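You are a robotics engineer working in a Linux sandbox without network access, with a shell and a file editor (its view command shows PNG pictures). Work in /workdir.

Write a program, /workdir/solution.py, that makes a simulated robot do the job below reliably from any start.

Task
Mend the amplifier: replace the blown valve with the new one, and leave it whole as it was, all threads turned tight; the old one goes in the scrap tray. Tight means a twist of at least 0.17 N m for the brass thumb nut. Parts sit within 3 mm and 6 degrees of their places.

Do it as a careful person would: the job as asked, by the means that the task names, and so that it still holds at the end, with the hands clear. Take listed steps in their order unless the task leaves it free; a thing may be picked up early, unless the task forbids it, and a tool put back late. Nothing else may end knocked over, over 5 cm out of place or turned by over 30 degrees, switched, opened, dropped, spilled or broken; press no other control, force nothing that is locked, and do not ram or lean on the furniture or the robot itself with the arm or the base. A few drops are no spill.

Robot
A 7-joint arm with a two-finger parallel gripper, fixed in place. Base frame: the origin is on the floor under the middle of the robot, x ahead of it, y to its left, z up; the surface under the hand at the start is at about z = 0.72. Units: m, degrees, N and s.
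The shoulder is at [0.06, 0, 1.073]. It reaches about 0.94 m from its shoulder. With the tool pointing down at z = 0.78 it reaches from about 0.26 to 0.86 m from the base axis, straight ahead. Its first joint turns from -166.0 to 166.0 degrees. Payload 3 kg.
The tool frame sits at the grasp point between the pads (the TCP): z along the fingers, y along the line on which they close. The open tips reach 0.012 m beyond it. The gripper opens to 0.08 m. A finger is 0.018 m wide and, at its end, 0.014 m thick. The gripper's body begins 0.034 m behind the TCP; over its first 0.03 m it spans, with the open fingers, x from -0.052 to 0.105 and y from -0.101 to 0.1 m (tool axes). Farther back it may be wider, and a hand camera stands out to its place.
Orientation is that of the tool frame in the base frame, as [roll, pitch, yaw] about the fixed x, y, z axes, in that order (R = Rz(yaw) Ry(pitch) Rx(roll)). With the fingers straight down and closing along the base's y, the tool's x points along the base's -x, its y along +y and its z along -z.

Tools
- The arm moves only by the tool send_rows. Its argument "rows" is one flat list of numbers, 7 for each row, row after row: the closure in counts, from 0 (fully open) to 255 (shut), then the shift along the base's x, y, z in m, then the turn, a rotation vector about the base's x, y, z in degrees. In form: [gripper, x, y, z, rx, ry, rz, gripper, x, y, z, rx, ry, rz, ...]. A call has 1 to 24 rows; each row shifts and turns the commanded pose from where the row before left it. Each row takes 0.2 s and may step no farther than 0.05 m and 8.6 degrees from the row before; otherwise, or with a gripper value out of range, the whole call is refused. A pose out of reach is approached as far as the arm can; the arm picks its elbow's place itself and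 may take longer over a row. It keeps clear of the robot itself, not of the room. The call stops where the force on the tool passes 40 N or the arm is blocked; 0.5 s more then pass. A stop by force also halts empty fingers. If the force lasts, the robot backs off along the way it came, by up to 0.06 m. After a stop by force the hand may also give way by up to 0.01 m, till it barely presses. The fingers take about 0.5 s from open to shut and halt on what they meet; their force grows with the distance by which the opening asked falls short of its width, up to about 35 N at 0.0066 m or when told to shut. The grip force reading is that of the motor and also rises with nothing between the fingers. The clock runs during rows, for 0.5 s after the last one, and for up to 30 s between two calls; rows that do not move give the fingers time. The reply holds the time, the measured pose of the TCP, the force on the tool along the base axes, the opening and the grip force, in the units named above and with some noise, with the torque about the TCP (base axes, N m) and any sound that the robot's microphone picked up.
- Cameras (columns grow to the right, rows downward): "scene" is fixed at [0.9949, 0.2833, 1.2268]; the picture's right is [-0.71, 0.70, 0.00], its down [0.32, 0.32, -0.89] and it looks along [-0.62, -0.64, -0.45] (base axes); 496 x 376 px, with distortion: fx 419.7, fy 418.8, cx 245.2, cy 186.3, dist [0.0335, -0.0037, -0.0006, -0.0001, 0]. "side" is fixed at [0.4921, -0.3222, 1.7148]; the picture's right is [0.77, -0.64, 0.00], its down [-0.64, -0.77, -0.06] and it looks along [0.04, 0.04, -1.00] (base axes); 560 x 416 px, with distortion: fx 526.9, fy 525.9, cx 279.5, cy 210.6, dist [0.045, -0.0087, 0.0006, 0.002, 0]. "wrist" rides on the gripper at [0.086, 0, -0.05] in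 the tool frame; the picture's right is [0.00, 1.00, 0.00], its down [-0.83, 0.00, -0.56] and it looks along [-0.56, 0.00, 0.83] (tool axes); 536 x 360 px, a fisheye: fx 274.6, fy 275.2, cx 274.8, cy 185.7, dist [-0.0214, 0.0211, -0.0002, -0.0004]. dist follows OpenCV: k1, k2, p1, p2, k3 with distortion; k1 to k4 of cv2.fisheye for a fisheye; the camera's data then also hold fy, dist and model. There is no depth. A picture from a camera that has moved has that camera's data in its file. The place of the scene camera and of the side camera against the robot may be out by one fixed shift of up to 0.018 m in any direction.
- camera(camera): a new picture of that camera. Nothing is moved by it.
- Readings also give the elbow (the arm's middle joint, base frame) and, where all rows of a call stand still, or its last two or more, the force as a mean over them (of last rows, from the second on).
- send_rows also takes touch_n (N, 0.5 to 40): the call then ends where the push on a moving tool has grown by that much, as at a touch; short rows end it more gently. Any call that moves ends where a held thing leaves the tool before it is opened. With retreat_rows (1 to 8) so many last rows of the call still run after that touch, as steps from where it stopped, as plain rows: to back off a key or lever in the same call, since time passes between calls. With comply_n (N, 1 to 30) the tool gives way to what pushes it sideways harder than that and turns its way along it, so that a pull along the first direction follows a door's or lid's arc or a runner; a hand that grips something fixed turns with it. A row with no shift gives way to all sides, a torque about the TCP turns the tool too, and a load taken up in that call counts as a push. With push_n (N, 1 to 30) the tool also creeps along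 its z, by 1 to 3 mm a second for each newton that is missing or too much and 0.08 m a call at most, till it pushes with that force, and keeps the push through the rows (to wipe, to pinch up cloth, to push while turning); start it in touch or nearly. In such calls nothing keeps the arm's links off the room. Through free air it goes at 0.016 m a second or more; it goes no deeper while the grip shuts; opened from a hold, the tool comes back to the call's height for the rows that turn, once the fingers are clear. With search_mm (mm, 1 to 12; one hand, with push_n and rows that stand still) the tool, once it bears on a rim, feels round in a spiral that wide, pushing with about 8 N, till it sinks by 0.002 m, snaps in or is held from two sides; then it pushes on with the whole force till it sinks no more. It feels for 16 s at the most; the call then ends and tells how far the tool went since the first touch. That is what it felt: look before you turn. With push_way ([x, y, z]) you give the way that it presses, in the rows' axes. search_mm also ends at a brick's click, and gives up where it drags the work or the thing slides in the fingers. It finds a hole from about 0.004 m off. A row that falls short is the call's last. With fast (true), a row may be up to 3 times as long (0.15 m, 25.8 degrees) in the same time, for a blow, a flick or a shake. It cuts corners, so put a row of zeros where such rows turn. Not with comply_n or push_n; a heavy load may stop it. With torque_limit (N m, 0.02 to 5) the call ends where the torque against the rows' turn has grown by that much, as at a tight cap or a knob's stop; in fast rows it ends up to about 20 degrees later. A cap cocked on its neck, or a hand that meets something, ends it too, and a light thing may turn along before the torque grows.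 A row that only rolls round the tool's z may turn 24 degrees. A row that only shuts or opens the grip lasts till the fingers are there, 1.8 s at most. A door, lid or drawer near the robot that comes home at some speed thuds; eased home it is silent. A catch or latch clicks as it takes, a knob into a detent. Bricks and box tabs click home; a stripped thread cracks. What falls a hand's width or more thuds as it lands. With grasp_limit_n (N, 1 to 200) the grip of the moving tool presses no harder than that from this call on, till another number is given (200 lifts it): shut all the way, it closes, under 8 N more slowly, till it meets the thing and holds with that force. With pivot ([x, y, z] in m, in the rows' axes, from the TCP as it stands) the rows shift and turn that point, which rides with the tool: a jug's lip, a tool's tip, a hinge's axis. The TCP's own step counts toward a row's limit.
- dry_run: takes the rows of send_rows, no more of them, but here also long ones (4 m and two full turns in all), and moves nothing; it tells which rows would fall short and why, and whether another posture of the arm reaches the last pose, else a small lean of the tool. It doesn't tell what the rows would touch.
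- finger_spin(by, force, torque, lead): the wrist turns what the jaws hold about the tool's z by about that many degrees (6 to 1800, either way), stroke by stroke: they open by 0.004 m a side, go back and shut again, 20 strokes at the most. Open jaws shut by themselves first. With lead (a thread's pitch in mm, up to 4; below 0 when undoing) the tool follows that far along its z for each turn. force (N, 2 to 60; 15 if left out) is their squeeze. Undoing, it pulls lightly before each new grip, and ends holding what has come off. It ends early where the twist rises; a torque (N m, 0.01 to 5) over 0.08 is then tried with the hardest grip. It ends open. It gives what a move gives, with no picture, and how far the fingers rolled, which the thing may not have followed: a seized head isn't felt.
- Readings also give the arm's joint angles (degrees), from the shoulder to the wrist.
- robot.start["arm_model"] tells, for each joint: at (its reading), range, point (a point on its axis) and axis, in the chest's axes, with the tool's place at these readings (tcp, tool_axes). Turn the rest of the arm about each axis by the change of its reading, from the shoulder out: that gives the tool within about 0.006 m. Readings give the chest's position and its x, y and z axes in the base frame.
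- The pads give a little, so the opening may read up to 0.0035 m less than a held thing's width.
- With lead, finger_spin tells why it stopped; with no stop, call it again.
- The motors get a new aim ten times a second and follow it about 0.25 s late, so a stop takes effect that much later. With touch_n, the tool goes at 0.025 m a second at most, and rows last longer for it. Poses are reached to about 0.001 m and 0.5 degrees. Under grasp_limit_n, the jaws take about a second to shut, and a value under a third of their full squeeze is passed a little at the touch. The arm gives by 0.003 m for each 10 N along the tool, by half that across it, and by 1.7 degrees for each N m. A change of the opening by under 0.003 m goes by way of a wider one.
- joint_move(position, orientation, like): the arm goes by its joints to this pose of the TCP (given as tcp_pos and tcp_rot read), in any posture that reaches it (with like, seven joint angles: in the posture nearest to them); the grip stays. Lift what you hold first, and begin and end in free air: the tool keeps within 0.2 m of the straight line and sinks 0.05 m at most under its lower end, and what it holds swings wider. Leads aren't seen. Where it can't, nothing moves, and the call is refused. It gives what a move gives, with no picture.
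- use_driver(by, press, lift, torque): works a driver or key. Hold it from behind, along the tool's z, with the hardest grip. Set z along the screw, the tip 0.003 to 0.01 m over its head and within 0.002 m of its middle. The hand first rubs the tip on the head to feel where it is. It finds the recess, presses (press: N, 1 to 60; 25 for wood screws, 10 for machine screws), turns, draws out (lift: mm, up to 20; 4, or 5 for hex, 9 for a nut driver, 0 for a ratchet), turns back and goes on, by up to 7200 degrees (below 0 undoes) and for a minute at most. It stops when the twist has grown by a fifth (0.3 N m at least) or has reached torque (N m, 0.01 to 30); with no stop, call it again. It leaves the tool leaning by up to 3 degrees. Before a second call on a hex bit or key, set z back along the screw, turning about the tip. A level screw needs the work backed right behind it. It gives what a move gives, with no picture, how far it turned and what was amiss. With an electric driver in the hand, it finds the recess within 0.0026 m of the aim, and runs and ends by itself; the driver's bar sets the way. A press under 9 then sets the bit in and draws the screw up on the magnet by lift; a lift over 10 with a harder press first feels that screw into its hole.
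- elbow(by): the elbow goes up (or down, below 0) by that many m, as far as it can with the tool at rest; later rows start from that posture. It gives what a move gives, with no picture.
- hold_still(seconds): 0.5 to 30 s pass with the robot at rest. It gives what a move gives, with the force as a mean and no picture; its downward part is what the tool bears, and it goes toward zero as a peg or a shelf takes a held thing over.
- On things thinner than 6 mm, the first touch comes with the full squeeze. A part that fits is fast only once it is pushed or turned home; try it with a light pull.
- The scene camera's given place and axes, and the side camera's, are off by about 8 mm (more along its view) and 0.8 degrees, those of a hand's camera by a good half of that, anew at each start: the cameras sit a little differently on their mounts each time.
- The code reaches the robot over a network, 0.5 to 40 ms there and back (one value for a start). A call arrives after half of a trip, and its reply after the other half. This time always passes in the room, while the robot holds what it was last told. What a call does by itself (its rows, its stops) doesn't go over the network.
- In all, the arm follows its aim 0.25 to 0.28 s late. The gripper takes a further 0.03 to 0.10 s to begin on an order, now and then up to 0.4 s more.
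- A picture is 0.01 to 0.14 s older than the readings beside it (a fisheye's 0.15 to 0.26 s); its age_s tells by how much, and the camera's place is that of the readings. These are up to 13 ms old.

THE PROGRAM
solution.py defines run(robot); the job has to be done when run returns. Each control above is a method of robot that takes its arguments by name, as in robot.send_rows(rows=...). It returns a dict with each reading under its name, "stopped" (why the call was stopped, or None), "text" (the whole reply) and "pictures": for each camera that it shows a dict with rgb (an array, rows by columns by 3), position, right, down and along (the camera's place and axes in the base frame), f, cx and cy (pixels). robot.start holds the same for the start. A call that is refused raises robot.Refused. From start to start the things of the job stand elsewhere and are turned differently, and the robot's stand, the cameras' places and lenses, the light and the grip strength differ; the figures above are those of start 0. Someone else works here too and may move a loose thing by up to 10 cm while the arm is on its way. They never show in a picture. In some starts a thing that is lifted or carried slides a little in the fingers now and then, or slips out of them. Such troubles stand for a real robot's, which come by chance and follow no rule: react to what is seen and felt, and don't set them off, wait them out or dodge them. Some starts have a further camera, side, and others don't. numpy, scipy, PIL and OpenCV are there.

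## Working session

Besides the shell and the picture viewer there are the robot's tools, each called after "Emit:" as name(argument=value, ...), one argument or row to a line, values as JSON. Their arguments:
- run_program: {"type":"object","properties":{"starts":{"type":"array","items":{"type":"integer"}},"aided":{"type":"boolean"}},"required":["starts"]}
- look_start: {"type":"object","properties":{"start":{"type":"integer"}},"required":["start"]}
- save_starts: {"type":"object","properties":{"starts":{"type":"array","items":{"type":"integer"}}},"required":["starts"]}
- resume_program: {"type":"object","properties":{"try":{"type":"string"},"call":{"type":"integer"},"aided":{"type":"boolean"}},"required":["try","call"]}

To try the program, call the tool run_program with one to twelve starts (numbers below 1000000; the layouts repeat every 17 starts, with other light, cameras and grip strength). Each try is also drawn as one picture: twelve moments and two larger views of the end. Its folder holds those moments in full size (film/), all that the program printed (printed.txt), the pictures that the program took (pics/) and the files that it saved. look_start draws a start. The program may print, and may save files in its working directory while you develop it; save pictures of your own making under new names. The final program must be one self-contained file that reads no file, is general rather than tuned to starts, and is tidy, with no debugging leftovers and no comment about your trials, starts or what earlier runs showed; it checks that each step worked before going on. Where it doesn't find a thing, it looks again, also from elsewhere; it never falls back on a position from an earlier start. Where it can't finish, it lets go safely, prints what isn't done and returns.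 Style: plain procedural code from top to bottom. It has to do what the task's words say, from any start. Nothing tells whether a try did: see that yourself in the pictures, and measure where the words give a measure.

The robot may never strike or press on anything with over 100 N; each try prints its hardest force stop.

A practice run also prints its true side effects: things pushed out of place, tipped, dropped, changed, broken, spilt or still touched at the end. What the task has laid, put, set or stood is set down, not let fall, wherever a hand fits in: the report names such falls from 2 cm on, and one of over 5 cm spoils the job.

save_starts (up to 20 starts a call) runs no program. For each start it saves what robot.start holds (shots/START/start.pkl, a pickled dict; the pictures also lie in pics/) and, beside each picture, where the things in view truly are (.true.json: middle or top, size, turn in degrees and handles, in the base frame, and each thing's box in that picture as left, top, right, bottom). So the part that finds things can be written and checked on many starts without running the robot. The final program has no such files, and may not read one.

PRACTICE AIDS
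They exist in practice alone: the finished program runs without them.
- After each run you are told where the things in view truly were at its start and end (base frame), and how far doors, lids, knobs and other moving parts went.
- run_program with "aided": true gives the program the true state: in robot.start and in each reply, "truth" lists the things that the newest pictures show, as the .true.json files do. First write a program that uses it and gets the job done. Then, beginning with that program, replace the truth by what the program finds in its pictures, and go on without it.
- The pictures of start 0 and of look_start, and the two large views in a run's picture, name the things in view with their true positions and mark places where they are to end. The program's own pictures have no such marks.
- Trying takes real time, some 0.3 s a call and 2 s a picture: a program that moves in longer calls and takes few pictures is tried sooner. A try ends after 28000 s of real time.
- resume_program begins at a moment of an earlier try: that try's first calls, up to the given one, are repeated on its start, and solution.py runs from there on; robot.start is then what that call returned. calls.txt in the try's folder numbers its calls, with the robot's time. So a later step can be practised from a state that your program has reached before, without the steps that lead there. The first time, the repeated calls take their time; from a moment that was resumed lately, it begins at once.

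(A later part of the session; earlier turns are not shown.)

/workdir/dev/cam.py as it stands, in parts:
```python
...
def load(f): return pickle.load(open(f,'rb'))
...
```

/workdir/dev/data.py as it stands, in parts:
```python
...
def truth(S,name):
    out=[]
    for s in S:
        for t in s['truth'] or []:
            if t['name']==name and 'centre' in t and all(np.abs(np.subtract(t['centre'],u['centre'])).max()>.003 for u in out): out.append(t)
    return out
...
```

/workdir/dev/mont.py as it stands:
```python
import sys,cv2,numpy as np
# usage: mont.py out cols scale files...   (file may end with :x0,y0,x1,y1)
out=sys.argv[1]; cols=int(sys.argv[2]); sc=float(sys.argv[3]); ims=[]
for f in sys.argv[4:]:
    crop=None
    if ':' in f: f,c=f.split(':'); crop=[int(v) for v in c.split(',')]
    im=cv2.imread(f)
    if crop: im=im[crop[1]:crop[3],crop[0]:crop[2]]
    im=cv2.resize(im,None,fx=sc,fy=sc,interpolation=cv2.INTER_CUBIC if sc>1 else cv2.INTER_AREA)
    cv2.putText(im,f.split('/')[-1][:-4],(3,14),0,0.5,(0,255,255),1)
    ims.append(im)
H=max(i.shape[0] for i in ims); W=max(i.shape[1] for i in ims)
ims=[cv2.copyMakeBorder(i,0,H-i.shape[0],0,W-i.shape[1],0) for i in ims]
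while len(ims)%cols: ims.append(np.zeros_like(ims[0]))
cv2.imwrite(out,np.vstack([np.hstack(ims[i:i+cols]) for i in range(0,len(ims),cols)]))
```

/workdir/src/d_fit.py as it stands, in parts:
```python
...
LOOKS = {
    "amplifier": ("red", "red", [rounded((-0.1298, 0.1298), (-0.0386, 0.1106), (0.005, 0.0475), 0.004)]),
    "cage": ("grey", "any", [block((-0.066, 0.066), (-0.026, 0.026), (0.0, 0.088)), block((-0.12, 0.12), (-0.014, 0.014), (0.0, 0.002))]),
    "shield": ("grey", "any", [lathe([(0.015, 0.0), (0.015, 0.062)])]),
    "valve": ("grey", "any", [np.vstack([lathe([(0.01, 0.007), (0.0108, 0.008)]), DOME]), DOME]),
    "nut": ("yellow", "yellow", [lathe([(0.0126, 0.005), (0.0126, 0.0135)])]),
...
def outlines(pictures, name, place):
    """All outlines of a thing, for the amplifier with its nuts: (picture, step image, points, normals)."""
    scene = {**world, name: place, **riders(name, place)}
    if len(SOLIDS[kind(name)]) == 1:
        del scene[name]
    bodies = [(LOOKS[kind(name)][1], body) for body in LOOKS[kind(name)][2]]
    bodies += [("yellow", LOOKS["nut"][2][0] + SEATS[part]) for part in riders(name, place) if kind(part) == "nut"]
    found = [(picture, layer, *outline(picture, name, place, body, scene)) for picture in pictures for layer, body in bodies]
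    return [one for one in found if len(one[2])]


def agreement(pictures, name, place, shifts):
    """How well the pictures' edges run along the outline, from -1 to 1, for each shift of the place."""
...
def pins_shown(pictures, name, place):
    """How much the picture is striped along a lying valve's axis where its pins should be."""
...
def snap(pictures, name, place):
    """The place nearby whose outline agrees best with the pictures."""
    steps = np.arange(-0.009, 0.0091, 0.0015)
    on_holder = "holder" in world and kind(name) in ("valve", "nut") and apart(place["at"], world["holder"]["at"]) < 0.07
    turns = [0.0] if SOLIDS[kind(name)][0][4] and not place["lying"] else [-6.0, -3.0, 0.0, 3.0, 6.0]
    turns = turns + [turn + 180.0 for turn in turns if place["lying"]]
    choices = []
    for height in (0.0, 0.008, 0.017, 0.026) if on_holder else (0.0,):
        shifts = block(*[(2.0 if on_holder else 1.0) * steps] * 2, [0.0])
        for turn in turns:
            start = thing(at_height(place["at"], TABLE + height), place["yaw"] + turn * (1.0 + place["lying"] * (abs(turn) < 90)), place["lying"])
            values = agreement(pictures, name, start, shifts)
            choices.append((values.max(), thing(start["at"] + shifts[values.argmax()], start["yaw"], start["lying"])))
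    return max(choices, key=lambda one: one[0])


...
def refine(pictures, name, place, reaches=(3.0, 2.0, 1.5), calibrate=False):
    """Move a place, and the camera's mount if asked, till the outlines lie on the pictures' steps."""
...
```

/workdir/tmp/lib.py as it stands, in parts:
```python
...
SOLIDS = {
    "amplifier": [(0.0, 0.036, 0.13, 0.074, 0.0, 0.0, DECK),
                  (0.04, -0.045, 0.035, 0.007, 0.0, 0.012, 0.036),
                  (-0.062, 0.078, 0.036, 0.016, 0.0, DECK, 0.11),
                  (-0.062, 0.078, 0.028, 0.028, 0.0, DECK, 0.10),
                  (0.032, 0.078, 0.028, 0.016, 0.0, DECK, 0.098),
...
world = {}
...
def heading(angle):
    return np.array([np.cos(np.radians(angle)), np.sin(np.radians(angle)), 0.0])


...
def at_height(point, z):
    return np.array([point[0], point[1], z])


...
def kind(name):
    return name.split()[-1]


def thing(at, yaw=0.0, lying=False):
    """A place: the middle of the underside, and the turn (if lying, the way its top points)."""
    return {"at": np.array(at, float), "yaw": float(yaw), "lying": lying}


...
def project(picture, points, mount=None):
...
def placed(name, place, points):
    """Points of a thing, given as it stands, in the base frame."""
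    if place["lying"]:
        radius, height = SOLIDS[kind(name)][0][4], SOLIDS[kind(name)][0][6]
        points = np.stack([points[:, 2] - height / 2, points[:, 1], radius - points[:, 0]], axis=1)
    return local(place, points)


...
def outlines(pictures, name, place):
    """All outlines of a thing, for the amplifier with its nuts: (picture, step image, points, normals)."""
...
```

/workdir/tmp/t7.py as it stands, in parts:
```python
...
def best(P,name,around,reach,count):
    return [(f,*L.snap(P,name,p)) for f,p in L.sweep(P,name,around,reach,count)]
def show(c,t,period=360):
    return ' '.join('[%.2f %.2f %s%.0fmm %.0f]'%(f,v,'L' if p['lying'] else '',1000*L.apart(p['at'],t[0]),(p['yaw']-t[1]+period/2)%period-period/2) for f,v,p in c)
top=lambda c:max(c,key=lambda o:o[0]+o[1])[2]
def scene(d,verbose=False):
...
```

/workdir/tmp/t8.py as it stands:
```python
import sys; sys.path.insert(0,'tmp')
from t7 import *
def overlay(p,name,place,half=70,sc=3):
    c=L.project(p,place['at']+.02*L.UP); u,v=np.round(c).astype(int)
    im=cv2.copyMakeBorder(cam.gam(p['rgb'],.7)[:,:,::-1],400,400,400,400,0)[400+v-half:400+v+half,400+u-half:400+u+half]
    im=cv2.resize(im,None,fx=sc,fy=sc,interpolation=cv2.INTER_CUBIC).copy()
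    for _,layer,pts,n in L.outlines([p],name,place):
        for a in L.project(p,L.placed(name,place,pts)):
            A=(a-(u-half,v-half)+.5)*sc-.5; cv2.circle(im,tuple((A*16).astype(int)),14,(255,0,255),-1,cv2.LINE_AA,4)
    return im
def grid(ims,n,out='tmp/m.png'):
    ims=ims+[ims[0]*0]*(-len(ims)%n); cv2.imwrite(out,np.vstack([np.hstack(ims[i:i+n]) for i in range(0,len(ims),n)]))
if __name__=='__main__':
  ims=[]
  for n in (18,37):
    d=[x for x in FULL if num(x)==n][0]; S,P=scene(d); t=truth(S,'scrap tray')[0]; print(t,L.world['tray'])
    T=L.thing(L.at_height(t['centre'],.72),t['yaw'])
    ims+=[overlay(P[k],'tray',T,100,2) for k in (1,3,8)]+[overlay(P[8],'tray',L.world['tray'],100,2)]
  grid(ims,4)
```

View /workdir/tmp/m.png

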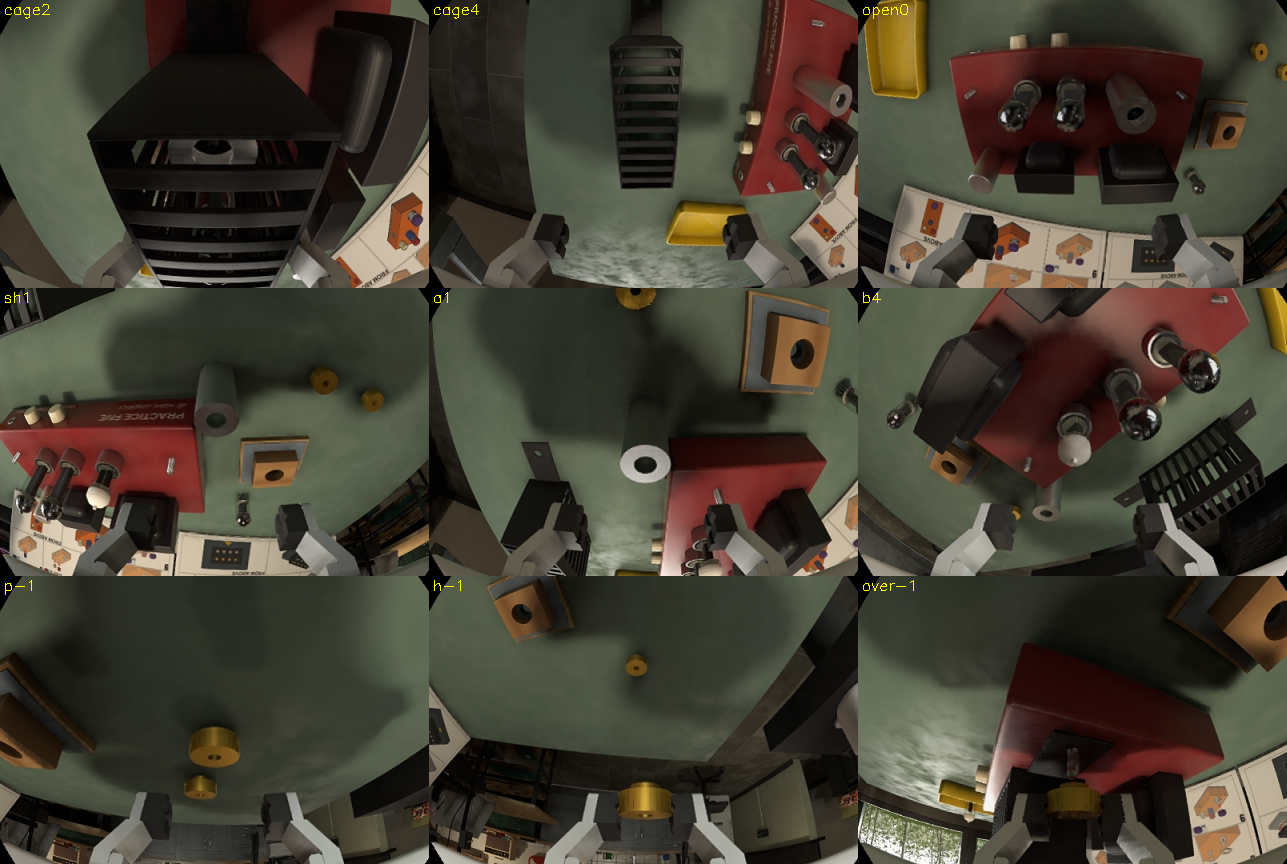

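```bash
cd /workdir; python3 dev/mont.py tmp/m.png 3 0.85 runs/015_start0/{a0,a1,a2,v0,v1,v2,v3,v4,b5}.png; python3 - <<'E'
import json,glob
for s in (0,1,2,3,4,7):
    out={}
    for f in glob.glob(f'/workdir/shots/{s}/**/*.true.json',recursive=True):
        d=json.load(open(f)); d=d if isinstance(d,list) else d.get('things',d)
        for t in d:
            out[t['name']+str(round(t.get('centre',[0])[0],2))]=t.get('yaw')
    print(s,out)
E
```

```text
0 {'practice amplifier0.62': -76.0, 'valve cage0.59': -76.0, 'tall output valve0.59': -76.0, 'tall output valve0.6': -76.0, 'new valve0.68': -18.0, 'valve shield0.58': -76.0, 'brass thumb nut0.57': -76.0, 'brass thumb nut0.62': -76.0, 'blown valve0.58': -76.0, 'scrap tray0': 3.0}
1 {'practice amplifier0.49': 2.0, 'valve cage0.49': 2.0, 'tall output valve0.5': 2.0, 'tall output valve0.54': 2.0, 'new valve0.72': 66.0, 'valve shield0.45': 2.0, 'brass thumb nut0.39': 2.0, 'brass thumb nut0.6': 2.0, 'blown valve0.45': 2.0, 'scrap tray0': -30.0}
2 {'practice amplifier0.64': -87.0, 'valve cage0.61': -87.0, 'tall output valve0.61': -87.0, 'tall output valve0.62': -87.0, 'new valve0.51': -131.0, 'valve shield0.61': -87.0, 'brass thumb nut0.61': -87.0, 'brass thumb nut0.62': -87.0, 'blown valve0.61': -87.0, 'scrap tray0': -31.0, 'spare valve holder0.43': -16.0}
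3 {'practice amplifier0.58': -58.0, 'valve cage0.55': -58.0, 'tall output valve0.55': -58.0, 'tall output valve0.57': -58.0, 'new valve0.38': 160.0, 'valve shield0.53': -58.0, 'brass thumb nut0.5': -58.0, 'brass thumb nut0.61': -58.0, 'blown valve0.53': -58.0, 'scrap tray0': -51.0}
4 {'practice amplifier0.68': -86.0, 'valve cage0.65': -86.0, 'tall output valve0.65': -86.0, 'tall output valve0.66': -86.0, 'new valve0.49': -24.0, 'valve shield0.65': -86.0, 'brass thumb nut0.65': -86.0, 'brass thumb nut0.66': -86.0, 'blown valve0.65': -86.0, 'scrap tray0': -67.0}
7 {'practice amplifier0.72': -106.0, 'valve cage0.69': -106.0, 'tall output valve0.69': -106.0, 'tall output valve0.68': -106.0, 'new valve0.58': -176.0, 'valve shield0.7': -106.0, 'brass thumb nut0.72': -106.0, 'brass thumb nut0.66': -106.0, 'blown valve0.7': -106.0, 'scrap tray0': -84.0}
```

View /workdir/tmp/m.png

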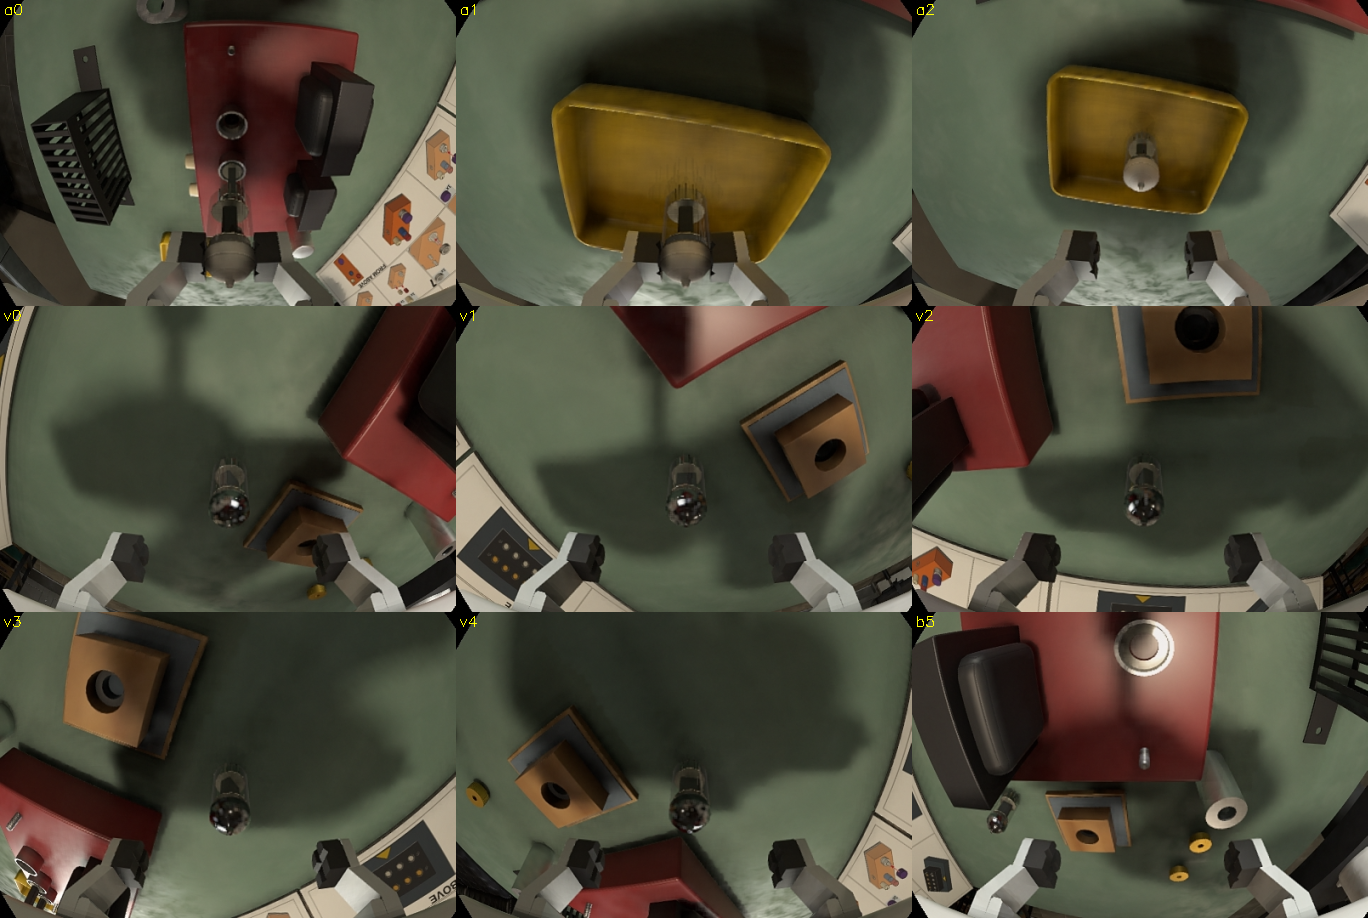

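```bash
cd /workdir; python3 - <<'E'
import re
p='src/d_fit.py'; s=open(p).read()
s=s.replace('''    bodies = [(LOOKS[kind(name)][1], body) for body in LOOKS[kind(name)][2]]
''','''    bodies = [(LOOKS[kind(name)][1], body) for body in LOOKS[kind(name)][2][:1 if place["lying"] else None]]
''')
s=s.replace('''    turns = [0.0] if SOLIDS[kind(name)][0][4] and not place["lying"] else [-6.0, -3.0, 0.0, 3.0, 6.0]
    turns = turns + [turn + 180.0 for turn in turns if place["lying"]]
    choices = []''','''    turns = np.arange(-2, 3) * 6.0 if place["lying"] else [0.0] if SOLIDS[kind(name)][0][4] else np.arange(-2, 3) * 3.0
    choices = []''')
s=s.replace('''place["yaw"] + turn * (1.0 + place["lying"] * (abs(turn) < 90)), place["lying"])''','''place["yaw"] + turn, place["lying"])''')
open(p,'w').write(s)
E
cat > tmp/t12.py <<'E'
import sys; sys.path.insert(0,'tmp')
from t8 import *
for d in FULL:
    S,P=scene(d); A=L.world['amplifier']; line='%d '%num(d)
    for ks in ([3],[4],[5],[4,5],[3,4],[3,5]):
        p=L.refine([P[k] for k in ks],'amplifier',L.thing(A['at']+(.002,-.002,0),A['yaw']+1),(6,3,2,1.5)); e=(p['at']-A['at'])*1000
        line+='| %4.1f %4.1f %4.1f a%.2f '%(e@L.heading(A['yaw']),e@L.heading(A['yaw']+90),p['yaw']-A['yaw'],L.agreement([P[k] for k in ks],'amplifier',p,Z)[0])
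    print(line)
    t=truth(S,'new valve')[0]
    if t['tilt']>45:
        L.world.pop('new valve',None)
        c=best(P[6:8],'new valve',np.array(t['centre'])+(.004,.003,0),.12,3); print('   close '+show(c,(t['centre'],t['yaw'])),t)
        p=top(c); 
        for q in (p,L.thing(p['at'],p['yaw']+180,True)):
            pins=L.pins_shown(P[6:8],'new valve',q); v,r=L.snap(P[6:8],'new valve',q); r2=L.refine(P[6:8],'new valve',r)
            print('   pins %.2f %.2f'%(pins,L.pins_shown(P[6:8],'new valve',r2)),'%.2f'%v,((r['at']-t['centre'])*1000).round(1),round(r['yaw']),((r2['at']-t['centre'])*1000).round(1),round(r2['yaw']))
E
python3 tmp/t12.py
```

```text
34 | -0.5  0.4 -0.1 a0.71 | -0.4  0.1  0.2 a0.76 | -0.0  0.2 -0.2 a0.79 | -0.0 -0.1 -0.0 a0.81 | -0.4  0.2  0.1 a0.76 | -0.2  0.2 -0.2 a0.77 
18 | -0.3 -0.1 -0.1 a0.77 | -0.0  0.1  0.1 a0.75 |  0.0  0.2 -0.0 a0.77 | -0.0  0.0  0.0 a0.79 | -0.2 -0.1 -0.0 a0.79 | -0.1 -0.1  0.0 a0.79 
19 | -0.3  0.9  0.1 a0.76 | -0.0  0.0  0.2 a0.70 |  0.0 -0.0 -0.2 a0.74 |  0.0 -0.3 -0.0 a0.75 | -0.0  0.5  0.3 a0.76 | -0.2  0.2 -0.1 a0.76 
37 | -0.1  0.2  0.1 a0.76 |  0.0  0.1  0.2 a0.63 |  0.0  0.4 -0.3 a0.75 |  0.1 -0.1 -0.0 a0.73 | -0.0  0.2  0.2 a0.73 | -0.0  0.0 -0.0 a0.78 
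21 | -0.3  0.7 -0.0 a0.76 | -0.0  0.2  0.3 a0.72 | -0.0  0.1 -0.2 a0.79 |  0.0 -0.2  0.0 a0.78 | -0.1  0.3  0.2 a0.76 | -0.1  0.2 -0.2 a0.79 
39 |  0.1 -0.0 -0.0 a0.77 | -0.2 -0.9 -0.3 a0.73 |  0.0  0.0 -0.0 a0.79 | -0.0 -0.2  0.1 a0.80 | -0.0 -0.2  0.0 a0.78 |  0.0  0.0 -0.0 a0.81 
23 |  0.0 -0.1  0.1 a0.78 | -0.1 -0.1 -0.1 a0.72 | -0.0 -0.1  0.0 a0.79 | -0.0 -0.0 -0.0 a0.79 | -0.0 -0.0  0.0 a0.79 | -0.0 -0.1  0.0 a0.81 
41 |  0.6 -0.4  0.2 a0.76 | -0.1  0.4  0.2 a0.75 | -0.1  0.2 -0.2 a0.80 | -0.1  0.0 -0.0 a0.80 |  0.1 -0.0  0.1 a0.78 |  0.2 -0.3  0.1 a0.80 
   close [0.92 0.37 L2mm -94] [0.54 0.15 23mm 176] [0.32 0.17 L14mm -178] {'name': 'new valve', 'centre': [0.581, 0.189, 0.731], 'size': [0.022, 0.022, 0.056], 'yaw': -176.0, 'tilt': 90, 'foot_top_z': [0.716, 0.746]}
   pins 0.22 -0.16 0.40 [ -0.5   9.  -11. ] 90 [ -0.3   8.9 -11. ] 93
   pins -0.23 -0.29 0.40 [  1.   0. -11.] 276 [  1.   0. -11.] 275
42 |  0.2  0.1  0.2 a0.74 | -0.0  0.3  0.4 a0.73 | -0.1  0.4 -0.3 a0.80 | -0.0  0.0 -0.0 a0.79 |  0.1  0.2  0.2 a0.76 |  0.1  0.0 -0.0 a0.79 
43 |  0.4 -0.0  0.1 a0.80 | -0.1 -0.0 -0.0 a0.75 | -0.1  0.3 -0.2 a0.72 | -0.1 -0.0 -0.1 a0.76 |  0.1 -0.0 -0.0 a0.81 |  0.1 -0.0 -0.0 a0.79 
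44 | -0.2  0.0  0.1 a0.71 | -0.0 -0.0  0.0 a0.71 |  0.1  0.5 -0.3 a0.80 |  0.1 -0.1 -0.1 a0.80 | -0.1 -0.0  0.1 a0.74 | -0.1 -0.1  0.0 a0.77 
28 | -0.3  0.0 -0.1 a0.76 |  0.3  0.7  0.5 a0.76 |  0.2  0.3 -0.4 a0.78 |  0.2 -0.2 -0.0 a0.81 |  0.0  0.1  0.1 a0.79 | -0.1 -0.0 -0.1 a0.80 
46 |  0.0 -1.2  0.0 a0.77 | -0.3  0.6  0.4 a0.77 | -0.1  0.2 -0.0 a0.78 | -0.2  0.2  0.0 a0.82 | -0.3 -0.5 -0.2 a0.78 |  0.1 -0.6  0.3 a0.79 
47 | -0.0  0.4 -0.0 a0.79 | -0.1  0.1  0.2 a0.74 |  0.2 -0.1 -0.0 a0.76 |  0.0 -0.1  0.0 a0.78 | -0.0  0.2  0.1 a0.79 | -0.0  0.2 -0.1 a0.80 
48 |  0.1  0.2  0.2 a0.73 | -0.1  0.1  0.1 a0.70 | -0.2  0.2 -0.2 a0.77 | -0.1 -0.1 -0.0 a0.77 | -0.1  0.1  0.1 a0.75 | -0.1 -0.0 -0.0 a0.77 
32 |  0.4 -0.2  0.1 a0.79 | -0.1  0.4  0.3 a0.69 |  0.1 -0.5  0.3 a0.71 | -0.1  0.1  0.1 a0.73 |  0.1  0.0  0.1 a0.77 |  0.1 -0.2  0.1 a0.78 
   close [0.85 0.28 L2mm -89] [0.44 0.20 12mm 136] [0.42 0.06 18mm 136] {'name': 'new valve', 'centre': [0.585, 0.434, 0.731], 'size': [0.022, 0.022, 0.056], 'yaw': -136.0, 'tilt': 90, 'foot_top_z': [0.715, 0.746]}
   pins -0.25 -0.30 0.28 [ -0.5   1.5 -11. ] 135 [ -1.9   2.6 -11. ] 135
   pins 0.22 -0.35 0.28 [  5.5  -6.  -11. ] 309 [  5.4  -5.6 -11. ] 312
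33 | -0.1  0.3 -0.1 a0.78 | -0.0  0.2  0.2 a0.76 |  0.1 -0.0 -0.1 a0.80 |  0.0 -0.1  0.0 a0.81 | -0.0  0.1  0.0 a0.79 | -0.0  0.2 -0.1 a0.82 
```

```bash
cd /workdir; cat > tmp/t13.py <<'E'
import sys; sys.path.insert(0,'tmp')
from t8 import *
ims=[]
for n,top_yaw in ((41,94),(32,-46)):
    d=[x for x in FULL if num(x)==n][0]; S,P=scene(d); t=truth(S,'new valve')[0]; L.world.pop('new valve',None)
    T=L.thing(L.at_height(t['centre'],.72),top_yaw,True)
    for k in (6,7):
        p=P[k]; c=L.project(p,T['at']+.011*L.UP); u,v=np.round(c).astype(int); half=60; sc=4
        im=cv2.resize(cam.gam(p['rgb'],.6)[v-half:v+half,u-half:u+half,::-1],None,fx=sc,fy=sc,interpolation=cv2.INTER_CUBIC).copy()
        ims.append(im.copy())
        for _,layer,pts,nn in L.outlines([p],'new valve',T):
            for a in L.project(p,L.placed('new valve',T,pts)):
                A=(a-(u-half,v-half)+.5)*sc-.5; cv2.circle(im,tuple((A*16).astype(int)),14,(255,0,255),-1,cv2.LINE_AA,4)
        ims[-1]=im
    for fl in (0,180):
      Q=L.thing(T['at'],top_yaw+fl,True); sh=np.arange(-12,13,2)[:,None]*.001*L.heading(top_yaw)
      print(n,fl,'agree',L.agreement(P[6:8],'new valve',Q,sh).round(2)); print('     pins',np.round([L.pins_shown(P[6:8],'new valve',L.thing(Q['at']+s,Q['yaw'],True)) for s in sh],2))
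grid(ims,2)
E
python3 tmp/t13.py
```

```text
41 0 agree [0.31 0.26 0.3  0.32 0.31 0.31 0.37 0.4  0.36 0.34 0.41 0.38 0.33]
     pins [-0.09  0.07  0.14  0.22  0.26  0.32  0.3   0.2   0.06 -0.04 -0.08 -0.25
 -0.2 ]
41 180 agree [0.3  0.28 0.25 0.27 0.31 0.36 0.41 0.34 0.28 0.29 0.31 0.33 0.34]
     pins [-0.56 -0.48 -0.45 -0.35 -0.31 -0.3  -0.31 -0.25 -0.17 -0.01  0.08  0.16
  0.18]
32 0 agree [0.27 0.25 0.24 0.2  0.24 0.27 0.27 0.26 0.29 0.24 0.31 0.28 0.24]
     pins [-0.09  0.    0.09  0.22  0.29  0.25  0.21  0.09 -0.13 -0.27 -0.36 -0.49
 -0.44]
32 180 agree [0.22 0.26 0.23 0.24 0.25 0.28 0.26 0.19 0.27 0.28 0.24 0.26 0.25]
     pins [-0.43 -0.39 -0.32 -0.29 -0.28 -0.24 -0.14 -0.07 -0.04  0.04  0.09  0.1
  0.14]
```

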